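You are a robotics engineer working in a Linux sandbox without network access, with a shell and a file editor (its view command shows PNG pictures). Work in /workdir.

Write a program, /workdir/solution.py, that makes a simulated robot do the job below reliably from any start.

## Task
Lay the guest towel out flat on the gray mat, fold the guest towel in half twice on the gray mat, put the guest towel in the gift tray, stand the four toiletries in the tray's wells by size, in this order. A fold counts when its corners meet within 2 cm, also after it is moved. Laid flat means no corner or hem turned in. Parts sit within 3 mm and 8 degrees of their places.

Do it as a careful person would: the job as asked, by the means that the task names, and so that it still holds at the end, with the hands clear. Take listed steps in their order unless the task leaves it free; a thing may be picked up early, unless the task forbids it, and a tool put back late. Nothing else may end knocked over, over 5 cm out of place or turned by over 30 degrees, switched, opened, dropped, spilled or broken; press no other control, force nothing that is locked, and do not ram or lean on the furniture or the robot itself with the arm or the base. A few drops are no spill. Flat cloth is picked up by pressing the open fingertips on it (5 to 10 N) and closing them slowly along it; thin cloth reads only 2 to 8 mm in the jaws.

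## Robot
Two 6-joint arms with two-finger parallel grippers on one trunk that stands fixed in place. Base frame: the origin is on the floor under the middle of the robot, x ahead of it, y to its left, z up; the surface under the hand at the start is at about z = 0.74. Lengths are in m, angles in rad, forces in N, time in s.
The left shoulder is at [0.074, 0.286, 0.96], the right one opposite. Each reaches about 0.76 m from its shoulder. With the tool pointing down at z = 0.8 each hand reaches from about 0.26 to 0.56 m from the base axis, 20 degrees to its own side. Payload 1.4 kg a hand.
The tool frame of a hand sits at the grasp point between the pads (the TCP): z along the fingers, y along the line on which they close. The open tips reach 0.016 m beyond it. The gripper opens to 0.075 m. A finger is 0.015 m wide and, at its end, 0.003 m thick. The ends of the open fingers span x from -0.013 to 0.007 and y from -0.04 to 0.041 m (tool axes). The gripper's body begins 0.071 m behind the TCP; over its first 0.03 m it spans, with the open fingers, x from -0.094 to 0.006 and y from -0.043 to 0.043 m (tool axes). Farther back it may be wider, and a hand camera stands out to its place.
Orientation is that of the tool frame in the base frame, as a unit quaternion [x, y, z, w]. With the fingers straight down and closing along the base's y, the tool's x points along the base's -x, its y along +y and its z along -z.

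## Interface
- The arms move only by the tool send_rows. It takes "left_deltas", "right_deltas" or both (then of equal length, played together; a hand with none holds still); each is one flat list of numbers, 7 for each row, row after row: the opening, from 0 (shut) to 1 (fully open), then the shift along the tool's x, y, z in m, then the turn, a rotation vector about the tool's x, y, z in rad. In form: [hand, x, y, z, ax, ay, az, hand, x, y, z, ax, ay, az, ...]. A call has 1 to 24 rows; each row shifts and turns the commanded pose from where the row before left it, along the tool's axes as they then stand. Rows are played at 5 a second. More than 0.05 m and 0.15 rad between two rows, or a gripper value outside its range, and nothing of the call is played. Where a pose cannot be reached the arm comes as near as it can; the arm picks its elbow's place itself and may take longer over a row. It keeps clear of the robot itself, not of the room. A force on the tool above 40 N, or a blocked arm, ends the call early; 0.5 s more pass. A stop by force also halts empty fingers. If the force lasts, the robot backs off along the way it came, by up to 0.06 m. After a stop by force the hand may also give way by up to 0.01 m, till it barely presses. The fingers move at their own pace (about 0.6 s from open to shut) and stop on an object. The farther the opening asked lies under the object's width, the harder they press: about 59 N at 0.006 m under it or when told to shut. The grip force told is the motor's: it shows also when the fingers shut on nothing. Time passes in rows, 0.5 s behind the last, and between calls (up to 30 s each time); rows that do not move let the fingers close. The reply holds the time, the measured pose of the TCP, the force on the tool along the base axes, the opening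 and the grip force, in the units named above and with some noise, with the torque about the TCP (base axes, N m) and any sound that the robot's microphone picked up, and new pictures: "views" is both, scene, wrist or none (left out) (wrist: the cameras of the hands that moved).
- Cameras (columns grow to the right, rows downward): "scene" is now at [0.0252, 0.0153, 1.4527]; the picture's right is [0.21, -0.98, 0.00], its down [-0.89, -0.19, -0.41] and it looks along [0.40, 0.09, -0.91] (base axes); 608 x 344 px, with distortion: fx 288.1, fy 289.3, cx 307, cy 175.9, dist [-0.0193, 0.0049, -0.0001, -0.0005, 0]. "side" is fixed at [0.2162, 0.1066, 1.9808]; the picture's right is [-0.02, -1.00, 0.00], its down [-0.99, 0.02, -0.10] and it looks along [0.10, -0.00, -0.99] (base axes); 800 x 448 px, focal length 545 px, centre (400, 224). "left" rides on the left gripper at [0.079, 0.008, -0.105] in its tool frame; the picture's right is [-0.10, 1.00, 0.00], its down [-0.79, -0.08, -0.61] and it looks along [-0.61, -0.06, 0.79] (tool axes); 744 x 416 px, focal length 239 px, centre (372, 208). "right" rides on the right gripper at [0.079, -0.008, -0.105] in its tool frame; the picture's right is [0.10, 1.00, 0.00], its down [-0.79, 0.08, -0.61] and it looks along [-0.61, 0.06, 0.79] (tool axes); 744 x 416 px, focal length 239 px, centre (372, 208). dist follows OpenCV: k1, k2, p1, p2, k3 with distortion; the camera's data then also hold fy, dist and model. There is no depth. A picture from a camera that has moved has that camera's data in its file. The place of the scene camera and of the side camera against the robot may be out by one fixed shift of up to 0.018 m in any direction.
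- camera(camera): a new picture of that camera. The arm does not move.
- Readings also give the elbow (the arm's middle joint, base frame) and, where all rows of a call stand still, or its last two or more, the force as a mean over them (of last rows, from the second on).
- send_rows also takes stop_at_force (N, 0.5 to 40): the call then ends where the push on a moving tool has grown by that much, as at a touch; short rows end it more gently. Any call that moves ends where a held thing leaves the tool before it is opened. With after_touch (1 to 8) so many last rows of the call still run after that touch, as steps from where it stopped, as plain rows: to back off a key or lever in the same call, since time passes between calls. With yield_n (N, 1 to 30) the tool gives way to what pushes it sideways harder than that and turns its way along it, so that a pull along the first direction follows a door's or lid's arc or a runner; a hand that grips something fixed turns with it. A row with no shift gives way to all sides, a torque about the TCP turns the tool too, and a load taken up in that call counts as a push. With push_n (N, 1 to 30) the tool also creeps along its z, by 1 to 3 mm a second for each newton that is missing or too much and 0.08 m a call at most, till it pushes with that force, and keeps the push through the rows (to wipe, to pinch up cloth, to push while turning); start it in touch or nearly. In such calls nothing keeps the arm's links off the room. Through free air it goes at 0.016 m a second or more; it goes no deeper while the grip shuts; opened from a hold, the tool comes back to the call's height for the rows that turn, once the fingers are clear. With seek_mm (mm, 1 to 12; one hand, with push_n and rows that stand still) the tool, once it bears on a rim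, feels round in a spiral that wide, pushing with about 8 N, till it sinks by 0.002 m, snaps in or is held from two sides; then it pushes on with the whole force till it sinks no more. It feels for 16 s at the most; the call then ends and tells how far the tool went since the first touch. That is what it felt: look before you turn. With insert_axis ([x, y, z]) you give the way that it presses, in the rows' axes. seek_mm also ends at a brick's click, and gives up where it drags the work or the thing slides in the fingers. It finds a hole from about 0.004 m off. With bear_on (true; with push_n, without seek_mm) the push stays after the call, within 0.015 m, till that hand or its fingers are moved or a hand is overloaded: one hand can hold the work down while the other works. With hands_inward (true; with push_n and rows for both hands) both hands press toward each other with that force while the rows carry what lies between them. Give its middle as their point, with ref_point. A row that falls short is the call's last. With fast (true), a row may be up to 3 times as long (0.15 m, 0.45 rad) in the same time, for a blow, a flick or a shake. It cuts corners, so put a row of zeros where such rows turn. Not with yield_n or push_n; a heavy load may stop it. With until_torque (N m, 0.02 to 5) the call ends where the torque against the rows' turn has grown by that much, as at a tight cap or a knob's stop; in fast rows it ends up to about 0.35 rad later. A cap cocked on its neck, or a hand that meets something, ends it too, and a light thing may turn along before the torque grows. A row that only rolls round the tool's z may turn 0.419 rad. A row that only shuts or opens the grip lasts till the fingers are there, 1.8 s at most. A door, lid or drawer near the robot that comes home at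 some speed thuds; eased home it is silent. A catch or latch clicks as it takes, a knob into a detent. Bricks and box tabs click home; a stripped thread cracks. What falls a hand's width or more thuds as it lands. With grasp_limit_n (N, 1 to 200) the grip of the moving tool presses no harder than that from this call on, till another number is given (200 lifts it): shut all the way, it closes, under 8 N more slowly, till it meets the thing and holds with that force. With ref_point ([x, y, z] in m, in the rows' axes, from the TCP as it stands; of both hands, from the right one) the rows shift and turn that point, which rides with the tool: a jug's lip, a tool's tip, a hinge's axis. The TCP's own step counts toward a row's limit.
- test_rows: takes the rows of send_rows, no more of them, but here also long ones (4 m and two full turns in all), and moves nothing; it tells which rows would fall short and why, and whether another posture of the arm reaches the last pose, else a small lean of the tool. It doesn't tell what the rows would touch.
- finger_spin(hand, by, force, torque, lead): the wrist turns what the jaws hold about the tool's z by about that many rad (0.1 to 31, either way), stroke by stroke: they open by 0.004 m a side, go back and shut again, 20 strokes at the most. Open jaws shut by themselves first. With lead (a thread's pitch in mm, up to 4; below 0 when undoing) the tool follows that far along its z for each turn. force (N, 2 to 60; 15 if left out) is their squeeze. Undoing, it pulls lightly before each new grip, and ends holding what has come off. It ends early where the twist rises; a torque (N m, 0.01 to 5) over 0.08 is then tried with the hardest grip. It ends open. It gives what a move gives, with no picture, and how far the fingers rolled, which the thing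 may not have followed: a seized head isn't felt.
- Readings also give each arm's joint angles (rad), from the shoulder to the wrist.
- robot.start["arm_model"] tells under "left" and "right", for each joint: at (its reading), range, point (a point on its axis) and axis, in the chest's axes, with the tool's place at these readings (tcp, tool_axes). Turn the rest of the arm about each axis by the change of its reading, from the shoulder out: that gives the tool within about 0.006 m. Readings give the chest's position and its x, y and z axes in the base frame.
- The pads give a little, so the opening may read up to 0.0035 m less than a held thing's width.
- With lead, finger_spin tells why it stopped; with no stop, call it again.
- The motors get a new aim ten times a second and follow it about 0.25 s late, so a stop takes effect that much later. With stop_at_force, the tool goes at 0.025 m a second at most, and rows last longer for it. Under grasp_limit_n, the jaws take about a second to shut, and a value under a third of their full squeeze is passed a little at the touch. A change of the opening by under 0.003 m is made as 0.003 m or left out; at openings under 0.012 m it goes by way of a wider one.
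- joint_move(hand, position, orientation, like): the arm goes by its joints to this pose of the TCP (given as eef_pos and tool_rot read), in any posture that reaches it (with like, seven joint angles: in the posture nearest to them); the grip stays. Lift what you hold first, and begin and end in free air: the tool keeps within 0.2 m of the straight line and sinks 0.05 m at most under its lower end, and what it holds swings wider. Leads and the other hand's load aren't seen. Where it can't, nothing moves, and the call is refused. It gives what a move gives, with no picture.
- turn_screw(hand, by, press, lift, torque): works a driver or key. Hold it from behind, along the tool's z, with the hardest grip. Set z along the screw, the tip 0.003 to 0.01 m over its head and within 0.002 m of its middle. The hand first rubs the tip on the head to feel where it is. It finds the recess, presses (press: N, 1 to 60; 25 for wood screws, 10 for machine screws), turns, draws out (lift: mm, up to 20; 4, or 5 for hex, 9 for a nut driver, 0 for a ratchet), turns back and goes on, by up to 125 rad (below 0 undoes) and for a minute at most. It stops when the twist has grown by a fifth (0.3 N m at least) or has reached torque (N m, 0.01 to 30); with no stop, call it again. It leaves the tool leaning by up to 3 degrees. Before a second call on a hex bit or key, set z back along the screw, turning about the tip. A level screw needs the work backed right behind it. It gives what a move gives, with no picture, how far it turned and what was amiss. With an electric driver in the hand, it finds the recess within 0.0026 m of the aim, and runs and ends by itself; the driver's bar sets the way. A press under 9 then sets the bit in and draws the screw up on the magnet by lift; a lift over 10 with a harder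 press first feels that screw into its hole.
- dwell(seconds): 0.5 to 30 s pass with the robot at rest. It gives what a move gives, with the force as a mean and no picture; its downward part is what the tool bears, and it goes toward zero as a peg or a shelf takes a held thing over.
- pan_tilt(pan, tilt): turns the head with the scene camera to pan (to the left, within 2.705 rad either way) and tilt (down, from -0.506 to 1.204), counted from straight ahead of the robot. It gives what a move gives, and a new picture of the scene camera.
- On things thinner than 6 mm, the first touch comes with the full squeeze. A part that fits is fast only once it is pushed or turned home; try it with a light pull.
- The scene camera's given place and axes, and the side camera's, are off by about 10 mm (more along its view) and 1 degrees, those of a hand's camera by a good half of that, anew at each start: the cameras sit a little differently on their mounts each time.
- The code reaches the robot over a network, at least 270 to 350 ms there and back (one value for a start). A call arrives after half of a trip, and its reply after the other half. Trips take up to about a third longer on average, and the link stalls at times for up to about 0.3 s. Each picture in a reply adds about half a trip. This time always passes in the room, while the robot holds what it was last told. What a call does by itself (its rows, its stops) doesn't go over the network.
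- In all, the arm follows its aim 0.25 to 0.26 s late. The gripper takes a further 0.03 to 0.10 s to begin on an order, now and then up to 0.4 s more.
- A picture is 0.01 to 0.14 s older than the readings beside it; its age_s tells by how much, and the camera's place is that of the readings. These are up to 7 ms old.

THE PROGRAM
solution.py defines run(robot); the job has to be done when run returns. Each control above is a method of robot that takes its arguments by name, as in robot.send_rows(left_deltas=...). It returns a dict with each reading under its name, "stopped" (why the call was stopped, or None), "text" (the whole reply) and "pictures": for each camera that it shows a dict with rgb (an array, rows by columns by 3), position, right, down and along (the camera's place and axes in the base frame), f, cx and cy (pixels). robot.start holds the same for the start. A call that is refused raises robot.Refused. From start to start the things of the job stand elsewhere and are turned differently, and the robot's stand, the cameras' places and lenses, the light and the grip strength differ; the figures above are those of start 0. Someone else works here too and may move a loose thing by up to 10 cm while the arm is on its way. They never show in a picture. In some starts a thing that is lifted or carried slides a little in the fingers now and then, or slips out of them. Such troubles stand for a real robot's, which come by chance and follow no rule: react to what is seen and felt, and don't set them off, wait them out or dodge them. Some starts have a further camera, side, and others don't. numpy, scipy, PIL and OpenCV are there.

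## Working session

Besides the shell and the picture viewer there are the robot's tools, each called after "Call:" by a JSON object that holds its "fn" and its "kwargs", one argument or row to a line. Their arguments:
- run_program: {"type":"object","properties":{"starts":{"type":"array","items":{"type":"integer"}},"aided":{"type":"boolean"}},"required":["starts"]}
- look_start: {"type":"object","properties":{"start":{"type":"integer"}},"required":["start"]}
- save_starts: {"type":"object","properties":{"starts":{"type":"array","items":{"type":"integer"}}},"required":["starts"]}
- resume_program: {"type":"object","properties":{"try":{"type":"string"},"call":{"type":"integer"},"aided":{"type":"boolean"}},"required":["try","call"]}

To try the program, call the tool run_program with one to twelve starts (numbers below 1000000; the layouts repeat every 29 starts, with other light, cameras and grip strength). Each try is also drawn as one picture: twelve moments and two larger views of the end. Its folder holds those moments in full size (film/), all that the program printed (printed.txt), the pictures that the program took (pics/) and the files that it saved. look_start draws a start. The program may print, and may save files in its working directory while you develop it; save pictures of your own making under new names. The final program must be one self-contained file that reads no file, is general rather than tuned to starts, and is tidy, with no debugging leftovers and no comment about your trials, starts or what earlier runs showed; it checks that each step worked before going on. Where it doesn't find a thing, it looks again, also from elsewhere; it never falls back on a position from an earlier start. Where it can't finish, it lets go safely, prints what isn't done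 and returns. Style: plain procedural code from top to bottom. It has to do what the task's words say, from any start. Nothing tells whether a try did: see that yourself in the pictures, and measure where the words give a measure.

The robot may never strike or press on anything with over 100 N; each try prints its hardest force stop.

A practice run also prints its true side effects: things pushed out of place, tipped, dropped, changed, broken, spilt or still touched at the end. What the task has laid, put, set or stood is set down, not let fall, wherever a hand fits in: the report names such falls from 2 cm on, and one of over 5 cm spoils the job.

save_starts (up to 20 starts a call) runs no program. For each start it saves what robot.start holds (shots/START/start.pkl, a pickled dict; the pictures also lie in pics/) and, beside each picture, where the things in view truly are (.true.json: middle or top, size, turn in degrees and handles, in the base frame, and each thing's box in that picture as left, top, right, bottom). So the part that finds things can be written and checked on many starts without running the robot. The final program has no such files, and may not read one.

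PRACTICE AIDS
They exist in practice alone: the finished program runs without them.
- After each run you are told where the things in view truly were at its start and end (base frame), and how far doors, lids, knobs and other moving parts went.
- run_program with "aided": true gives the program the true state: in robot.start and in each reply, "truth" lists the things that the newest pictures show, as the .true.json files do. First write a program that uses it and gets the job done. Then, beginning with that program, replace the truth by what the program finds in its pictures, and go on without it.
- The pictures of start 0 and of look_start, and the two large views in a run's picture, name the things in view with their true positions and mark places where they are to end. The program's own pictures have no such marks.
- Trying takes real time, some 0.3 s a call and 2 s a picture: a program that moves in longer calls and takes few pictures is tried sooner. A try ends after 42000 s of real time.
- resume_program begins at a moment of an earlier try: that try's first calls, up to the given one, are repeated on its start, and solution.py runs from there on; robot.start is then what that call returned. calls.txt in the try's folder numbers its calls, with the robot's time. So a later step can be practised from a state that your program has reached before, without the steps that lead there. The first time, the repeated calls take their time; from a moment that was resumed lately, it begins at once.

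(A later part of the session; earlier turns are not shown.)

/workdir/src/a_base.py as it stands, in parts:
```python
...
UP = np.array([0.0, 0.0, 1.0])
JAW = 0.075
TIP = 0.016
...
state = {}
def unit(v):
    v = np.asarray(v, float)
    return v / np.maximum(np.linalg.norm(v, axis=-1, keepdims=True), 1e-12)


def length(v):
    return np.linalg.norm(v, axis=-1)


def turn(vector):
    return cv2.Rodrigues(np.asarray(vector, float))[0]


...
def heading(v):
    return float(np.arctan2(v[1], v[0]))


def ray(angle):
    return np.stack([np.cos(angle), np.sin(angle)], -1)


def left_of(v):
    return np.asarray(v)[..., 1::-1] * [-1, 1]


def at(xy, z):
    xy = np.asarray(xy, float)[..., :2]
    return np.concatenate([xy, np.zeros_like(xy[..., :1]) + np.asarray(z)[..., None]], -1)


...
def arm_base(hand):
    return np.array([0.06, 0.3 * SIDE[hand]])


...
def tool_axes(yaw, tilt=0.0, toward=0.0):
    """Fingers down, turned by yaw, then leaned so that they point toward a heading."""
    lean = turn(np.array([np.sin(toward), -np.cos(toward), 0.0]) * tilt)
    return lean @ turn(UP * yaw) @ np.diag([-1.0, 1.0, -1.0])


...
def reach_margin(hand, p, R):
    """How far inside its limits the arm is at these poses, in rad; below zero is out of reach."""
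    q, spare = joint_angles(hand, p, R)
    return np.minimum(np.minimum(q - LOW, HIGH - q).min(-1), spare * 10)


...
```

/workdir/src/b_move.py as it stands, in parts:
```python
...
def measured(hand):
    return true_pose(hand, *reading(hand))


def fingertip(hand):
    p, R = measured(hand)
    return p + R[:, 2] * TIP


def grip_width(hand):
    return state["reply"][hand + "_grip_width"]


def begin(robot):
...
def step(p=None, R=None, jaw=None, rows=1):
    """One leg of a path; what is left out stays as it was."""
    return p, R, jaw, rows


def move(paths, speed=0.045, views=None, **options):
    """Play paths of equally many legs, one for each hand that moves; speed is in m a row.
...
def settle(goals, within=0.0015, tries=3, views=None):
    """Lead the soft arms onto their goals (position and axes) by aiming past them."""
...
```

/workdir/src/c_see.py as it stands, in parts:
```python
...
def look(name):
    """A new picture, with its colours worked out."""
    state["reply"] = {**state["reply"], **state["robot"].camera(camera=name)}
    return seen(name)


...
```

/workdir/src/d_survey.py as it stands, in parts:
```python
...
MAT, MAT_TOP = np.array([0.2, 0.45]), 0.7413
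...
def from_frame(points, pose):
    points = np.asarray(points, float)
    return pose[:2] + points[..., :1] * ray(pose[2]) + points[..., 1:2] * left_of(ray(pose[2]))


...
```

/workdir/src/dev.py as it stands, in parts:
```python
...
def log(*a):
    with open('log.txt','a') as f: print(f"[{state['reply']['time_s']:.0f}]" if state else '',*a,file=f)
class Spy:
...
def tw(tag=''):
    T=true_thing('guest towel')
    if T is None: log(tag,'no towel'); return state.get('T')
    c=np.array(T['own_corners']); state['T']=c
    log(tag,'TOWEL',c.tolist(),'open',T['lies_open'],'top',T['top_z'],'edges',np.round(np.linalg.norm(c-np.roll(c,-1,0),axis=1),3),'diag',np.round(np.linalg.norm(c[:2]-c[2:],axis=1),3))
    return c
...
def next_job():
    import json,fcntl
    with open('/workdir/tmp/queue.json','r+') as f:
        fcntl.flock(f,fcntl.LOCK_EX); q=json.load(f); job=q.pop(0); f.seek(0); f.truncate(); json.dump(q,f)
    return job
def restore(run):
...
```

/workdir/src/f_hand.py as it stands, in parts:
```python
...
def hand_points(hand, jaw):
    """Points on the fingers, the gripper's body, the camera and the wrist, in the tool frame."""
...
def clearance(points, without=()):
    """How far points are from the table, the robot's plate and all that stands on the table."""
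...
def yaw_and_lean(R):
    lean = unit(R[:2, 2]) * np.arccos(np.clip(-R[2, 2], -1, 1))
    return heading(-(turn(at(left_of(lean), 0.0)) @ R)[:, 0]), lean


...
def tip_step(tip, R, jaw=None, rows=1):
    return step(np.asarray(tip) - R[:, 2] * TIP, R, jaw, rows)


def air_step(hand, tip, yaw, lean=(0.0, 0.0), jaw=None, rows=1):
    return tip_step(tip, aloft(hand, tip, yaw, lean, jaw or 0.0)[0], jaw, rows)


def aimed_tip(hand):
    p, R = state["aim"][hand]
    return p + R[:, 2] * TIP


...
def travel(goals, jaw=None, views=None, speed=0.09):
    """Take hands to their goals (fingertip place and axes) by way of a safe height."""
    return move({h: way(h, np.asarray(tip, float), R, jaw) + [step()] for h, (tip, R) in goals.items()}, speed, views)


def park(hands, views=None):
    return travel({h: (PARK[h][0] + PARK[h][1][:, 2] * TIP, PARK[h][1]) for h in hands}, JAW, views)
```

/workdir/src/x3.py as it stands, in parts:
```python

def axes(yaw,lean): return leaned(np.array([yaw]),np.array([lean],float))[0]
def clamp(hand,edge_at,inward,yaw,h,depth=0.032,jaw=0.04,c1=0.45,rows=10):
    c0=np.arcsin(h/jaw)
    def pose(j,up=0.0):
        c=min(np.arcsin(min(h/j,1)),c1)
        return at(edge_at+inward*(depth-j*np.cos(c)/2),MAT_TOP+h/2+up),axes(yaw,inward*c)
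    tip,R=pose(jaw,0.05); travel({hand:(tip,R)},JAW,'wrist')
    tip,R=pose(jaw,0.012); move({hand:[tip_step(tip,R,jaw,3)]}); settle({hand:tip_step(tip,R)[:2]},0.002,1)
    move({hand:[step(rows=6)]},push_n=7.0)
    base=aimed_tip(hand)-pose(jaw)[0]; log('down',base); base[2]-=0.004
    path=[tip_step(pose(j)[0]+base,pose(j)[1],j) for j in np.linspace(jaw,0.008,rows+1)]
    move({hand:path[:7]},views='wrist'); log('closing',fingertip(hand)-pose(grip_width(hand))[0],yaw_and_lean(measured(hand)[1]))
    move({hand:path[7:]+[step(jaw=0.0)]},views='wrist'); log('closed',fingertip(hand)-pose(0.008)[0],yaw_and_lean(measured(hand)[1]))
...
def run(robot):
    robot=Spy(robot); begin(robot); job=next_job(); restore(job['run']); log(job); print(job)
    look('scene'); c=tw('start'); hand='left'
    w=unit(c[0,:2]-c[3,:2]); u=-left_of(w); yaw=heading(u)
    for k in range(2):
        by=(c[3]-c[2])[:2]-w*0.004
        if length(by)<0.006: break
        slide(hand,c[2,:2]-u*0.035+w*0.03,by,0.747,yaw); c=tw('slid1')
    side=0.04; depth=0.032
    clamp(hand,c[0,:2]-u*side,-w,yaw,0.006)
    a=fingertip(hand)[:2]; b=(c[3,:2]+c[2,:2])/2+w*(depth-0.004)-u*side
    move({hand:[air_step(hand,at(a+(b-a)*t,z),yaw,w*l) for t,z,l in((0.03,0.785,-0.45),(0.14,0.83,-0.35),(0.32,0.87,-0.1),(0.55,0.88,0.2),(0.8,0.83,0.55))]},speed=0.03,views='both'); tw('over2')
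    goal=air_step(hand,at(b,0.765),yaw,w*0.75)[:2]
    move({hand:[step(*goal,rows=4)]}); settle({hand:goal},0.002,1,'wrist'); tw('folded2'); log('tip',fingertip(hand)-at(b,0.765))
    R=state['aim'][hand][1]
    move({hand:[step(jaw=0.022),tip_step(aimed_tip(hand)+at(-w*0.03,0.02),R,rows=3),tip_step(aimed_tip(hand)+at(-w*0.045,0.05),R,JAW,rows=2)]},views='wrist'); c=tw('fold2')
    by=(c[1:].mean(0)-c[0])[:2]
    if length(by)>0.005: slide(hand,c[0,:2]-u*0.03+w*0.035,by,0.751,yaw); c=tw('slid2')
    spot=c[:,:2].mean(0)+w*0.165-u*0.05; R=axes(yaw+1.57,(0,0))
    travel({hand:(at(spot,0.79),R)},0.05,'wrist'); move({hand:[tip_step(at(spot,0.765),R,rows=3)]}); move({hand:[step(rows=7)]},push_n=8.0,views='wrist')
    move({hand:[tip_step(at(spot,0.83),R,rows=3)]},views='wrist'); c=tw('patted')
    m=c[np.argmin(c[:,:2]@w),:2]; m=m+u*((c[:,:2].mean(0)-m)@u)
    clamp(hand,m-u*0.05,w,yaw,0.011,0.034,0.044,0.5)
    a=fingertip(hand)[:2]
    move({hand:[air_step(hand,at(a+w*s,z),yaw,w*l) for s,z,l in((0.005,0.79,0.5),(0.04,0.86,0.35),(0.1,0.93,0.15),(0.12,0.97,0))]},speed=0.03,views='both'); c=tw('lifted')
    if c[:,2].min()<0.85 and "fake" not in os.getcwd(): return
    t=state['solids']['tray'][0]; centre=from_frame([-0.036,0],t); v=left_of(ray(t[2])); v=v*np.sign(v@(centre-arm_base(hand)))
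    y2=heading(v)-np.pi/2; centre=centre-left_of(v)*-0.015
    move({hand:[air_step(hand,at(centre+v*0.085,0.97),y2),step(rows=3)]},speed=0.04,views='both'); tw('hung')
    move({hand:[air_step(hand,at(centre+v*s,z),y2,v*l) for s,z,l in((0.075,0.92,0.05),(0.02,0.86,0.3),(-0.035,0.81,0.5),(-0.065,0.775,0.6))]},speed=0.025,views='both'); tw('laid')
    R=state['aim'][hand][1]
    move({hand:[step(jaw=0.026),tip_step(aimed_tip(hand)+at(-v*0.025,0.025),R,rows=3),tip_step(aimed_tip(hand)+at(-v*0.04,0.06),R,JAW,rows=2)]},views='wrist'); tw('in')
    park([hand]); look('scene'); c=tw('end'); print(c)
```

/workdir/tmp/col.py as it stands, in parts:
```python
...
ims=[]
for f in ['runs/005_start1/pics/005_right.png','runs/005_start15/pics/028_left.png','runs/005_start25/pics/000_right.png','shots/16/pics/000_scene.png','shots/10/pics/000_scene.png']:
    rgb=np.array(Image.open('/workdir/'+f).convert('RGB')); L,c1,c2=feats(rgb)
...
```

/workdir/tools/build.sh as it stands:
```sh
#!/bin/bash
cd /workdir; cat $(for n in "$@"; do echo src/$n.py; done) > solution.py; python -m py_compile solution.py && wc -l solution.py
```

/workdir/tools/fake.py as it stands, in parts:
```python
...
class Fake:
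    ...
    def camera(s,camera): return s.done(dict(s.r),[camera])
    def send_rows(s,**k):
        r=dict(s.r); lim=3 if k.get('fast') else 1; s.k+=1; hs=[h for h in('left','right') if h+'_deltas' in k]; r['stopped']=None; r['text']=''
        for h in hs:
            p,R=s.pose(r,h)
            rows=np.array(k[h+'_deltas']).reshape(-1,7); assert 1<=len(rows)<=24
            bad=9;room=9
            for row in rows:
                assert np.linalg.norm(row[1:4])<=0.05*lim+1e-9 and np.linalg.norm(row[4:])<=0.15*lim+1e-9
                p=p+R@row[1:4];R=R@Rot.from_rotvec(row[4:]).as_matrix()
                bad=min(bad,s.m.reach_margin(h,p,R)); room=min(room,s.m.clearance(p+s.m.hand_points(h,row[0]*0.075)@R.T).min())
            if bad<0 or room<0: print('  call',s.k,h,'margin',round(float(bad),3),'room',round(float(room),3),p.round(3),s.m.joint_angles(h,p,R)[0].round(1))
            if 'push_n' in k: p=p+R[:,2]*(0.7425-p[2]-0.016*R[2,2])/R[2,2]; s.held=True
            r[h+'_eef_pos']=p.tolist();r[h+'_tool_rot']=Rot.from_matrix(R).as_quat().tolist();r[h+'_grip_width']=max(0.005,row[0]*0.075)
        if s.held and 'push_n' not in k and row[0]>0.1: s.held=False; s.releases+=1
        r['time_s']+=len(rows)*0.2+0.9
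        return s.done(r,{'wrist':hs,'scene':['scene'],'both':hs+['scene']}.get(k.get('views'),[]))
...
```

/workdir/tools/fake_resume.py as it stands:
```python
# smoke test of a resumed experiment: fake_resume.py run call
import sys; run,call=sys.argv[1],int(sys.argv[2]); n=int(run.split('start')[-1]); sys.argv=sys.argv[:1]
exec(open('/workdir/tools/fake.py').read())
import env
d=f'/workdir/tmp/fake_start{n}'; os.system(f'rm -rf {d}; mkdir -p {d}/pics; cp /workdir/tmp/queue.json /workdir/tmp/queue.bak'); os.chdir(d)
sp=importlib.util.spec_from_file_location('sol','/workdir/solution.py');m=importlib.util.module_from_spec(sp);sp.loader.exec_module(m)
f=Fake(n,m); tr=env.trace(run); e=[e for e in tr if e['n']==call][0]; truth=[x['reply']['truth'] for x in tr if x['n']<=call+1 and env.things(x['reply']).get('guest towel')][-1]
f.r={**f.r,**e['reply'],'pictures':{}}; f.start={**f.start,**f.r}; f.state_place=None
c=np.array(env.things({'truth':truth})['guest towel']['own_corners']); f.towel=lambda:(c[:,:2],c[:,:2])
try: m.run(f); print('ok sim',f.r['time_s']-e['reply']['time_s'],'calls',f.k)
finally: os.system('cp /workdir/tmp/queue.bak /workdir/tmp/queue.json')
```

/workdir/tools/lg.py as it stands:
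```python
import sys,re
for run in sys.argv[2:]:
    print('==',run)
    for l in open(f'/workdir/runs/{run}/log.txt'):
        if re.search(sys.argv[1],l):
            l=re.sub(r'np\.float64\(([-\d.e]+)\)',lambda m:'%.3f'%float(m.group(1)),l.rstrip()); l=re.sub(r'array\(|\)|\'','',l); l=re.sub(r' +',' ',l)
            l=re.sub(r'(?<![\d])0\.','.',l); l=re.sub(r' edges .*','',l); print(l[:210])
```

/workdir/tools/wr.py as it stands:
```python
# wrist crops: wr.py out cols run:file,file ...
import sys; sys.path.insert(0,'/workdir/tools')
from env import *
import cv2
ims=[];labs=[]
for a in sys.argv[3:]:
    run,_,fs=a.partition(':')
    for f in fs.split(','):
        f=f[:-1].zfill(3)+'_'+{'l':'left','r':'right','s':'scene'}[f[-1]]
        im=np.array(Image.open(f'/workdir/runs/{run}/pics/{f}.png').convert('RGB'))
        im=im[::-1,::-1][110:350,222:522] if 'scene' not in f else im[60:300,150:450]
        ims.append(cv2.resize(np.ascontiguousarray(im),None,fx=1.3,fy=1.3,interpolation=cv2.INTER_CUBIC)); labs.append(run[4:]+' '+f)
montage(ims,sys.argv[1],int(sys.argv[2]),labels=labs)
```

```bash
cd /workdir; sed -i "s/f.start={\*\*f.start,\*\*f.r}; f.state_place=None/f.start={**f.start,**f.r,'pictures':f.start['pictures']}/" tools/fake_resume.py; sed -i "s/            if 'push_n' in k: p=p+R\[:,2\]\*(0.7425-p\[2\]-0.016\*R\[2,2\])\/R\[2,2\]; s.held=True/            if 'push_n' in k: p=p+R[:,2]*(0.7445-p[2]-0.016*R[2,2])\/R[2,2]; s.held=True/" tools/fake.py; python tools/fake_resume.py 008_start0 87; cat tmp/queue.json
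```

```text
{'run': '008_start0'}
  call 21 left margin -0.256 room 0.021 [0.469 0.066 0.833] [0.7 1.4 0.2 1.8 2.2 0.8]
  call 36 left margin -0.141 room 0.001 [0.45  0.097 0.756] [0.6 1.6 0.2 1.7 2.  0.7]
  call 37 left margin -0.14 room 0.002 [0.449 0.104 0.756] [0.6 1.6 0.2 1.7 2.  0.7]
[[0.455 0.454 0.743]
 [0.447 0.447 0.743]
 [0.521 0.115 0.743]
 [0.495 0.082 0.743]]
ok sim 94.40000000000038 calls 42
[{"run":"008_start0"}]
```

```bash
cd /workdir; python - <<'E'
s=open('src/x3.py').read()
a=s.index('def axes'); b=s.index('def clamp')
s=s[:a]+'''def grip_axes(yaw,cant,tilt):
    return turn(at(ray(yaw),0.0)*cant)@tool_axes(yaw)@turn([0.0,-tilt,0.0])
def best_tilt(hand,poses):
    best=-np.inf,0.0
    for tilt in sorted(np.arange(-0.9,0.91,0.05),key=abs):
        fit=0.0
        for tip,yaw,cant,jaw in poses:
            R=grip_axes(yaw,cant,tilt); p=tip-R[:,2]*TIP; pts=hand_points(hand,jaw)
            fit=min(fit,reach_margin(hand,p,R)/0.15-1,(clearance(p+pts@R.T)-np.minimum(0.008,(TIP-pts[:,2])*0.1)).min()/0.008)
        if fit>best[0]+0.02: best=fit,tilt
    log('tilt',best); return best[1]
'''+s[b:]
s=s.replace("def clamp(hand,edge_at,inward,yaw,h,","def clamp(hand,edge_at,inward,yaw,tilt,h,").replace("axes(yaw,inward*c)","grip_axes(yaw,c*np.sign(inward@left_of(ray(yaw))),tilt)")
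s=s.replace("R=axes(yaw+1.57,(0,0))","R=grip_axes(yaw+1.57,0,0)")
a=s.index("    clamp(hand,c[0,:2]-u*side"); b=s.index("    move({hand:[step(*goal")
s=s[:a]+'''    b=(c[3,:2]+c[2,:2])/2+w*(depth-0.004)-u*side
    tilt=best_tilt(hand,[(at(c[0,:2]-u*side,0.747),yaw,-0.45,0.008),(at(b,0.765),yaw,0.7,0.022),(at(b-w*0.045,0.83),yaw,0.7,0.022)])
    clamp(hand,c[0,:2]-u*side,-w,yaw,tilt,0.006)
    a=fingertip(hand)[:2]
    move({hand:[tip_step(at(a+(b-a)*t,z),grip_axes(yaw,l,tilt)) for t,z,l in((0.03,0.785,-0.45),(0.14,0.83,-0.35),(0.32,0.87,-0.1),(0.55,0.88,0.2),(0.8,0.83,0.5))]},speed=0.03,views='both'); tw('over2')
    goal=tip_step(at(b,0.765),grip_axes(yaw,0.7,tilt))[:2]
'''+s[b:]
a=s.index("    clamp(hand,m-u*0.05"); b=s.index("    R=state['aim'][hand][1]\n    move({hand:[step(jaw=0.026)")
s=s[:a]+'''    t=state['solids']['tray'][0]; centre=from_frame([-0.036,0],t); v=left_of(ray(t[2])); v=v*np.sign(v@(centre-arm_base(hand)))
    y2=heading(v)-np.pi/2; centre=centre-ray(y2)*-0.015
    tilt=best_tilt(hand,[(at(m-u*0.05+w*0.03,0.75),yaw,0.5,0.008),(at(centre+v*0.085,0.97),y2,0,0.008),(at(centre-v*0.065,0.78),y2,0.6,0.026)])
    clamp(hand,m-u*0.05,w,yaw,tilt,0.011,0.034,0.044,0.5)
    a=fingertip(hand)[:2]
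    move({hand:[tip_step(at(a+w*s,z),grip_axes(yaw,l,tilt)) for s,z,l in((0.005,0.79,0.5),(0.04,0.86,0.35),(0.1,0.93,0.15),(0.12,0.97,0))]},speed=0.03,views='both'); c=tw('lifted')
    if c[:,2].min()<0.85 and "fake" not in os.getcwd(): return
    move({hand:[tip_step(at(centre+v*0.085,0.97),grip_axes(y2,0,tilt)),step(rows=3)]},speed=0.04,views='both'); tw('hung')
    move({hand:[tip_step(at(centre+v*s,z),grip_axes(y2,l,tilt)) for s,z,l in((0.075,0.92,0.05),(0.02,0.86,0.3),(-0.035,0.81,0.5),(-0.065,0.775,0.6))]},speed=0.025,views='both'); tw('laid')
'''+s[b:]
open('src/x3.py','w').write(s)
E
tools/build.sh a_base b_move c_see d_survey e_tray f_hand g_towel h_cloth dev x3; python tools/fake_resume.py 008_start0 87; grep tilt tmp/fake_start0/log.txt
```

```text
1131 solution.py
{'run': '008_start0'}
  call 15 left margin 0.826 room -0.0 [0.41  0.433 0.752] [-0.5  0.6  2.2 -0.1  1.2 -0.2]
  call 16 left margin 0.885 room -0.003 [0.411 0.428 0.75 ] [-0.6  0.6  2.1  0.   1.  -0.2]
  call 36 left margin 0.645 room -0.015 [0.456 0.101 0.752] [0.7 0.9 1.7 0.3 2.5 0.5]
  call 37 left margin 0.646 room -0.015 [0.455 0.107 0.752] [0.7 0.9 1.7 0.2 2.5 0.5]
  call 39 left margin -0.038 room 0.127 [ 0.486 -0.08   0.981] [ 0.6  1.1  0.2  1.3  1.  -0.8]
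  call 40 left margin 0.09 room -0.0 [ 0.331 -0.081  0.786] [ 1.   0.6  2.3 -0.7  1.6 -0.8]
  call 41 left margin 0.727 room -0.006 [ 0.291 -0.081  0.846] [ 1.1  0.4  2.3 -0.5  1.7 -0.7]
[[0.455 0.454 0.743]
 [0.447 0.447 0.743]
 [0.521 0.115 0.743]
 [0.495 0.082 0.743]]
ok sim 94.60000000000036 calls 42
[243] tilt (0.0, np.float64(0.5500000000000013))
[289] tilt (np.float64(-1.3990339024939171), np.float64(0.7500000000000014))
```

```bash
cd /workdir; sed -i 's/yaw,0.7,0.022),(at(b-w\*0.045,0.83),yaw,0.7,0.022)/yaw,0.5,0.022),(at(b-w*0.03,0.8),yaw,0.5,0.022)/; s/grip_axes(yaw,0.7,tilt))\[:2\]/grip_axes(yaw,0.5,tilt))[:2]/; s/(0.55,0.88,0.2),(0.8,0.83,0.5)/(0.55,0.88,0.1),(0.8,0.83,0.3)/; s/(at(centre+v\*0.085,0.97),y2,0,0.008)/(at(centre+v*0.085,0.96),y2,0.4,0.008)/; s/tip_step(at(centre+v\*0.085,0.97),grip_axes(y2,0,tilt))/tip_step(at(centre+v*0.085,0.96),grip_axes(y2,0.4,tilt))/; s/(0.075,0.92,0.05),(0.02,0.86,0.3),(-0.035,0.81,0.5),(-0.065,0.775,0.6)/(0.075,0.92,0.4),(0.02,0.86,0.4),(-0.035,0.81,0.45),(-0.065,0.775,0.5)/; s/y2,0.6,0.026/y2,0.5,0.026/; s/at(-v\*0.025,0.025),R,rows=3),tip_step(aimed_tip(hand)+at(-v\*0.04,0.06),R,JAW,rows=2)/at(-v*0.02,0.03),R,rows=3),tip_step(aimed_tip(hand)+at(-v*0.03,0.08),R,rows=2)/; s/at(-w\*0.045,0.05),R,JAW,rows=2/at(-w*0.035,0.06),R,rows=2/' src/x3.py; tools/build.sh a_base b_move c_see d_survey e_tray f_hand g_towel h_cloth dev x3; python tools/fake_resume.py 008_start0 87; grep tilt tmp/fake_start0/log.txt
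```

```text
1131 solution.py
{'run': '008_start0'}
  call 16 left margin 1.07 room -0.0 [0.411 0.429 0.752] [-0.5  0.7  1.8  0.5  1.1 -0.3]
  call 36 left margin 0.628 room -0.002 [0.451 0.098 0.755] [0.7 1.1 1.2 0.9 2.3 0.7]
  call 37 left margin 0.64 room -0.001 [0.451 0.104 0.755] [0.7 1.  1.3 0.9 2.3 0.7]
[[0.455 0.454 0.743]
 [0.447 0.447 0.743]
 [0.521 0.115 0.743]
 [0.495 0.082 0.743]]
ok sim 94.40000000000038 calls 42
[243] tilt (0.0, np.float64(0.30000000000000104))
[289] tilt (np.float64(-0.08246137356611091), np.float64(0.40000000000000113))
```

Call:
{"fn": "resume_program", "kwargs": {
  "try": "008_start0",
  "call": 87,
  "aided": true
}}

```text
start 0: the program ran to its end; ended at 309 s after 39 calls; force stops 0; side effects: gift tray is still touched; guest towel is still touched; picture: runs/012_start0/film.png
truly, at the start (base frame, m): guest towel middle [0.393, 0.382, 0.761], its own corners [[0.353, 0.488, 0.743], [0.325, 0.331, 0.743], [0.294, 0.279, 0.743], [0.407, 0.476, 0.787]], 31% lying open; gray mat top [0.371, 0.19, 0.74], turned -90.0 degrees; gift tray top [0.401, -0.074, 0.755], turned -90.0 degrees; gift tray middle [0.401, -0.11, 0.762], turned -90.0 degrees; hand cream pot middle [0.233, -0.092, 0.774], turned -90.0 degrees; rose oil vial middle [0.233, -0.218, 0.785], turned -90.0 degrees; bath salts tube middle [0.244, -0.005, 0.779], turned 74.0 degrees; balm stick middle [0.233, -0.16, 0.783], turned -90.0 degrees; black prep board middle [0.361, -0.11, 0.745], turned -90.0 degrees
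truly, at the end (base frame, m): guest towel middle [0.406, 0.105, 0.758], its own corners [[0.5, 0.117, 0.746], [0.488, 0.125, 0.757], [0.466, 0.004, 0.796], [0.446, 0.036, 0.747]], 29% lying open; gray mat top [0.371, 0.19, 0.74], turned -90.0 degrees; gift tray top [0.402, -0.077, 0.755], turned -90.0 degrees; gift tray middle [0.401, -0.113, 0.762], turned -90.0 degrees; hand cream pot middle [0.233, -0.092, 0.774], turned -90.0 degrees; rose oil vial middle [0.233, -0.218, 0.785], turned -90.0 degrees; bath salts tube middle [0.244, -0.005, 0.779], turned 74.0 degrees; balm stick middle [0.233, -0.16, 0.783], turned -90.0 degrees; black prep board middle [0.361, -0.11, 0.745], turned -90.0 degrees
{'run': '008_start0'}
```

```bash
cd /workdir; python tools/lg.py . 012_start0 | sed -E 's/ send_rows//; s/_deltas//; s/_left.png/l/g; s/_scene.png/s/g' | cut -c1-170
```

```text
== 012_start0
[223] restored 008_start0 87 223.0 223.0
[223] {run: 008_start0}
 #1 t=None real=3 camera {camera: scene} [115s]
[223] start TOWEL [[.455, .454, .746], [.447, .447, .754], [.521, .115, .747], [.495, .082, .743]] open .5 top .767
 #2 t=226.9 real=19 {left: 12, fast: True} l [.4826, .1454, .7783] F[-.6, .4, 2.0] w.0204 g.1 []
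 #3 t=229.2 real=45 {push_n: 3.0, left: 7, views: wrist} l [.4835, .1454, .7692] F[-4.4, 2.3, 2.4] w.0204 g.1 [117l]
[229] touch [.0011 .0036 .0062]
 #4 t=231.6 real=83 {push_n: 3.0, left: 7} l [.4571, .1156, .7625] F[8.7, -.9, 8.0] w.0203 g.1 []
[232] slid [-.0268 -.0293 -.0065] [-.0256 -.037 ]
 #5 t=232.8 real=106 {push_n: 3.0, left: 2} l [.4573, .1047, .7628] F[-7.9, 6.2, 5.7] w.0203 g.1 []
[233] slid [-.0266 -.04 -.0063] [-.0256 -.037 ]
 #6 t=234.0 real=125 {left: 2, views: wrist} l [.4618, .0973, .8042] F[.9, .2, -2.5] w.0749 g.1 [120l]
[234] slid1 TOWEL [[.475, .417, .746], [.465, .411, .754], [.495, .08, .744], [.467, .041, .743]] open .52 top .766
 #7 t=236.6 real=134 {left: 7, fast: True} l [.4576, .1011, .7745] F[2.6, -.5, 1.8] w.0204 g.1 []
 #8 t=238.8 real=155 {push_n: 3.0, left: 7, views: wrist} l [.4585, .1008, .7675] F[-2.0, 1.0, 3.3] w.0204 g.1 [123l]
[239] touch [ .0019 -.0056 .0048]
 #9 t=241.4 real=195 {push_n: 3.0, left: 8} l [.4316, .0633, .7625] F[3.6, 1.9, 7.8] w.0203 g.1 []
[241] slid [-.0273 -.0369 -.0049] [-.0276 -.043 ]
 #10 t=242.7 real=213 {push_n: 3.0, left: 2} l [.4298, .0544, .7626] F[-6.4, 7.7, 7.1] w.0204 g.0 []
[243] slid [-.029 -.0457 -.0048] [-.0276 -.043 ]
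 #11 t=243.9 real=236 {left: 2, views: wrist} l [.4318, .0507, .8043] F[1.0, .2, -3.7] w.0746 g.0 [126l]
[244] slid1 TOWEL [[.489, .364, .746], [.477, .359, .754], [.463, .017, .778], [.447, .03, .745]] open .49 top .78
[244] tilt (-.243, .400
 #12 t=246.4 real=252 {left: 7, fast: True, views: wrist} l [.4403, .3462, .7986] F[-1.1, .3, 3.7] w.0746 g.1 [127l]
 #13 t=247.9 real=261 {left: 3} l [.4404, .346, .7648] F[-3.5, -1.4, 7.7] w.0398 g.1 []
 #14 t=249.0 real=279 {left: 1} l [.4414, .3489, .7665] F[5.6, -.2, -.2] w.0398 g.1 []
 #15 t=251.0 real=313 {push_n: 7.0, left: 6} l [.4432, .3485, .7639] F[-6.1, -1.2, 11.3] w.0398 g.1 []
[251] down [ .0018 -.0029 .007 ]
 #16 t=253.8 real=361 {left: 7, views: wrist} l [.4554, .3459, .7621] F[-3.2, 3.0, 11.5] w.0216 g.0 [132l]
[254] closing [.0133 .0023 .0069] (.1618511652106588, [ .4645, -.2234]
 #17 t=260.6 real=442 {left: 5, views: wrist} l [.4572, .3409, .7589] F[-2.2, 1.7, 8.3] w.0015 g.0 [133l]
[261] closed [.0146 .0022 .0061] (.1899960118877134, [ .4943, -.3746]
 #18 t=264.4 real=462 {left: 14, views: both} l [.4222, .0984, .846] F[-6.5, 5.6, -.5] w.0 g45.6 [134l, 134s]
[264] over2 TOWEL [[.505, .354, .748], [.493, .354, .754], [.463, .018, .777], [.447, .029, .745]] open .49 top .779
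 #19 t=266.3 real=468 {left: 4} l [.4119, .036, .7802] F[-5.7, 7.7, 1.2] w.0 g45.2 []
 #20 t=267.4 real=477 {left: 1} l [.4075, .0374, .7841] F[-4.9, 6.4, 1.0] w.0 g45.3 []
 #21 t=268.4 real=481 {left: 1, views: wrist} l [.4071, .0376, .7842] F[1.1, -.9, 1.6] w.0 g45.0 [137l]
[268] folded2 TOWEL [[.505, .354, .748], [.493, .354, .754], [.463, .019, .777], [.447, .029, .745]] open .49 top .779
[268] tip [-.0006 .0006 .0017]
 #22 t=270.9 real=496 {left: 6, views: wrist} l [.4147, .0015, .8438] F[-5.9, 10.7, 1.3] w.022 g.0 [138l]
[271] fold2 TOWEL [[.496, .349, .748], [.484, .348, .754], [.465, -.005, .775], [.447, .033, .744]] open .48 top .784
 #23 t=274.4 real=505 {left: 12, fast: True} l [.4643, .3828, .7847] F[-1.0, 1.2, 2.7] w.019 g.1 []
 #24 t=276.6 real=511 {push_n: 3.0, left: 7, views: wrist} l [.4658, .3835, .7758] F[-.8, -.3, 2.6] w.019 g.1 [140l]
[277] touch [.0059 .0009 .0082]
 #25 t=282.6 real=547 {push_n: 3.0, left: 24} l [.4398, .2101, .7585] F[3.7, 1.1, 8.7] w.0188 g.0 []
 #26 t=284.8 real=564 {push_n: 3.0, left: 6} l [.4416, .1531, .7597] F[4.9, .2, 5.6] w.0189 g.0 []
[285] slid [-.0261 -.2294 -.0148] [-.0307 -.2237]
 #27 t=286.0 real=574 {push_n: 3.0, left: 2} l [.4407, .1558, .7592] F[6.3, -2.4, 7.3] w.019 g.1 []
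[286] slid [-.0266 -.2269 -.0152] [-.0307 -.2237]
 #28 t=287.2 real=585 {left: 2, views: wrist} l [.4374, .1574, .8009] F[.3, .1, -3.5] w.075 g.0 [145l]
[287] slid2 TOWEL [[.487, .107, .75], [.458, .106, .773], [.461, -.007, .771], [.447, .032, .744]] open .28 top .793
 #29 t=290.3 real=599 {left: 10, fast: True, views: wrist} l [.3816, .2256, .7976] F[-.4, -.7, 2.4] w.05 g.0 [146l]
 #30 t=291.9 real=604 {left: 3} l [.3854, .224, .7753] F[.6, -.3, 3.1] w.05 g.0 []
 #31 t=294.1 real=616 {push_n: 8.0, left: 7, views: wrist} l [.3859, .224, .7541] F[-.4, 1.9, 9.0] w.05 g.1 [148l]
 #32 t=295.7 real=627 {left: 3, views: wrist} l [.399, .2228, .8362] F[.7, -.1, -1.9] w.05 g.0 [149l]
[296] patted TOWEL [[.5, .117, .746], [.488, .125, .757], [.461, -.007, .771], [.447, .032, .744]] open .3 top .791
[296] tilt (-1.794, .250
 #33 t=299.4 real=635 {left: 11, fast: True, views: wrist} l [.4293, -.005, .8144] F[-8.5, 9.7, .6] w.075 g.2 [150l]
 #34 t=301.0 real=642 {left: 3} l [.4259, -.0007, .7807] F[3.7, -5.0, 8.4] w.0444 g.0 []
 #35 t=302.1 real=653 {left: 1} l [.4258, -.0018, .7798] F[-7.0, 7.5, 11.2] w.0442 g.0 []
 #36 t=304.1 real=675 {push_n: 7.0, left: 6} l [.4258, -.0021, .7801] F[-6.3, 6.1, 10.4] w.0442 g.1 []
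[304] down [-.0017 .0012 .0153]
 #37 t=306.3 real=697 {left: 7, views: wrist} l [.4288, .003, .7791] F[-2.1, 2.2, 12.7] w.023 g1.3 [NOTE left hand out of reach, approached as far as the arm can: row 7 (
[306] closing [ .002 -.0018 .0141] (.02961236075882559, [.2242, .4339]
 #38 t=307.6 real=711 {left: 5, views: wrist} l [.4285, .0049, .7787] F[-2.9, .8, 11.3] w.019 g.1 [NOTE left hand out of reach, approached as far as the arm can: row 1 (r
[308] closed [ .0025 -.0061 .0137] (.029810936424583396, [.2342, .4512]
 #39 t=308.8 real=725 {left: 10, views: both} l [.4282, .006, .7797] F[3.3, -5.5, 9.8] w.019 g.4 [NOTE left hand out of reach, approached as far as the arm can: row 1 (ro
[309] lifted TOWEL [[.5, .117, .746], [.488, .125, .757], [.466, .004, .796], [.446, .036, .747]] open .29 top .796
```

```bash
cd /workdir
python tools/wr.py tmp/m.png 4 012_start0:117l,120l,123l,126l,127l,132l,133l,134s
```

```text
(no output)
```

View /workdir/tmp/m.png

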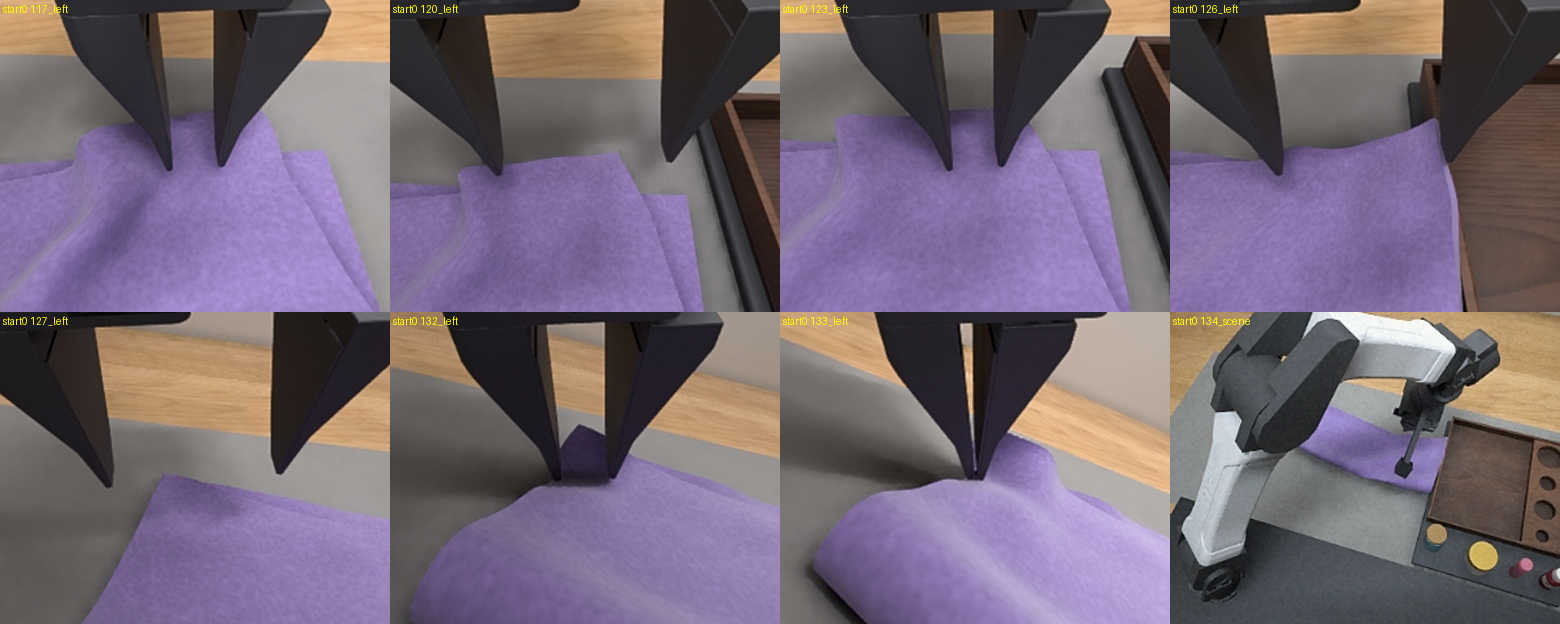

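```bash
cd /workdir; python - <<'E'
s=open('src/x3.py').read()
s=s[:s.index('def clamp')]+'''def clamp(hand,edge_at,inward,yaw,tilt,h,depth=0.032,jaw=0.04,c1=0.45,push=3.0):
    def pose(j,up=0.0):
        c=min(np.arcsin(min(h/j,1)),c1)
        return at(edge_at+inward*(depth-j*np.cos(c)/2),MAT_TOP+h/2+0.007*abs(np.sin(tilt))+up),grip_axes(yaw,c*np.sign(inward@left_of(ray(yaw))),tilt)
    tip,R=pose(jaw,0.05); travel({hand:(tip,R)},JAW,'wrist')
    tip,R=pose(jaw,0.012); move({hand:[tip_step(tip,R,jaw,3)]}); settle({hand:tip_step(tip,R)[:2]},0.002,1)
    move({hand:[step(rows=8)]},push_n=push,views='wrist')
    base=aimed_tip(hand)-pose(jaw)[0]; log('down',base); base[2]-=0.002
    path=[tip_step(pose(j)[0]+base,pose(j)[1],j) for j in np.arange(jaw,0.0125,-0.004)]
    move({hand:path},views='wrist'); log('closing',fingertip(hand)-pose(grip_width(hand))[0],yaw_and_lean(measured(hand)[1]))
    tip,R=pose(0.008)
    move({hand:[tip_step(tip+base+UP*0.0003*k,R,0.0) for k in range(4)]},views='wrist'); log('closed',fingertip(hand)-tip,yaw_and_lean(measured(hand)[1]))
def release(hand,away,jaw=0.02):
    R=state['aim'][hand][1]; a=aimed_tip(hand)
    move({hand:[tip_step(a+at(away*0.005,0),R,jaw),tip_step(a+at(away*0.01,0.002),R,rows=2),tip_step(a+at(away*0.035,0.015),R,rows=3),tip_step(a+at(away*0.04,0.06),R,rows=2)]},views='wrist')
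def run(robot):
    robot=Spy(robot); begin(robot); job=next_job(); restore(job['run']); log(job); print(job)
    look('scene'); c=tw('start'); hand='left'; fake='fake' in os.getcwd()
    w=unit(c[0,:2]-c[3,:2]); u=-left_of(w); yaw=heading(u)
    by=(c[3]-c[2])[:2]; e=c[2,:2]-u*0.018
    tilt=best_tilt(hand,[(at(e,0.747),yaw,0.2,0.008),(at(e+by,0.78),yaw,0.2,0.02)])
    clamp(hand,e,w,yaw,tilt,0.002,0.026,0.036,0.2)
    a=fingertip(hand); R=state['aim'][hand][1]
    move({hand:[tip_step(a+UP*0.025,R,rows=2)]},views='wrist'); c1=tw('up'); b=at(e+w*0.026+(c1[3]-c[2])[:2],0.755)
    move({hand:[tip_step(b+UP*0.015,R,rows=3),tip_step(b,R,rows=2)]}); settle({hand:tip_step(b,R)[:2]},0.002,1,'wrist'); tw('there')
    release(hand,-w*0.5); c=tw('adjusted')
    if length(c[2]-c[3])>0.06 or length(c[0]-c[1])>0.03: return
    side=0.04; depth=0.032
    b=(c[3,:2]+c[2,:2])/2+w*(depth-0.004)-u*side
    tilt=best_tilt(hand,[(at(c[0,:2]-u*side,0.747),yaw,-0.45,0.008),(at(b,0.765),yaw,0.5,0.022),(at(b-w*0.03,0.8),yaw,0.5,0.022)])
    clamp(hand,c[0,:2]-u*side,-w,yaw,tilt,0.0055)
    a=fingertip(hand)[:2]
    move({hand:[tip_step(at(a+(b-a)*t,z),grip_axes(yaw,l,tilt)) for t,z,l in((0.03,0.785,-0.45),(0.14,0.83,-0.35),(0.32,0.87,-0.1),(0.55,0.88,0.1),(0.8,0.83,0.3))]},speed=0.03,views='both'); c=tw('over2')
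    if c[:2,2].min()<0.79 and not fake: return
    b=(c[3,:2]+c[2,:2])/2+w*(depth-0.004)-u*side
    goal=tip_step(at(b,0.765),grip_axes(yaw,0.5,tilt))[:2]
    move({hand:[step(*goal,rows=4)]}); settle({hand:goal},0.002,1,'wrist'); tw('folded2'); log('tip',fingertip(hand)-at(b,0.765))
    release(hand,-w); c=tw('fold2')
    move({hand:[air_step(hand,at(c[:,:2].mean(0)+w*0.02-u*0.03,0.83),1.2,jaw=JAW),step(rows=3)]},speed=0.08,views='both'); c=tw('fold2b')
    m=c[np.argmin(c[:,:2]@w),:2]; m=m+u*((c[:,:2].mean(0)-m)@u)
    t=state['solids']['tray'][0]; centre=from_frame([-0.036,0],t); v=left_of(ray(t[2])); v=v*np.sign(v@(centre-arm_base(hand)))
    y2=heading(v)-np.pi/2; centre=centre-ray(y2)*-0.015
    tilt=best_tilt(hand,[(at(m-u*0.05+w*0.03,0.75),yaw,0.45,0.008),(at(centre+v*0.085,0.96),y2,0.4,0.008),(at(centre-v*0.065,0.78),y2,0.5,0.026)])
    clamp(hand,m-u*0.05,w,yaw,tilt,0.011,0.04,0.052,0.45)
    a=fingertip(hand)[:2]
    move({hand:[tip_step(at(a+w*s,z),grip_axes(yaw,l,tilt)) for s,z,l in((0.005,0.79,0.45),(0.04,0.86,0.35),(0.1,0.93,0.15),(0.12,0.97,0))]},speed=0.03,views='both'); c=tw('lifted')
    if c[:,2].min()<0.85 and not fake: return
    move({hand:[tip_step(at(centre+v*0.085,0.96),grip_axes(y2,0.4,tilt)),step(rows=3)]},speed=0.04,views='both'); tw('hung')
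    move({hand:[tip_step(at(centre+v*s,z),grip_axes(y2,l,tilt)) for s,z,l in((0.075,0.92,0.4),(0.02,0.86,0.4),(-0.03,0.81,0.45),(-0.06,0.775,0.5))]},speed=0.025,views='both'); tw('laid')
    release(hand,-v*0.7,0.026); tw('in')
    park([hand]); look('scene'); c=tw('end'); print(c)
'''
open('src/x3.py','w').write(s)
E
echo '[{"run":"008_start0"}]' > tmp/queue.json; tools/build.sh a_base b_move c_see d_survey e_tray f_hand g_towel h_cloth dev x3; python tools/fake_resume.py 008_start0 87; grep tilt tmp/fake_start0/log.txt
```

```text
1124 solution.py
{'run': '008_start0'}
  call 27 left margin 0.818 room -0.001 [0.452 0.108 0.757] [0.7 1.  1.4 0.7 2.2 0.6]
[[0.455 0.454 0.743]
 [0.447 0.447 0.743]
 [0.521 0.115 0.743]
 [0.495 0.082 0.743]]
ok sim 72.10000000000008 calls 33
[223] tilt (0.0, np.float64(0.1500000000000009))
[242] tilt (0.0, np.float64(0.30000000000000104))
[266] tilt (0.0, np.float64(0.4500000000000012))
```

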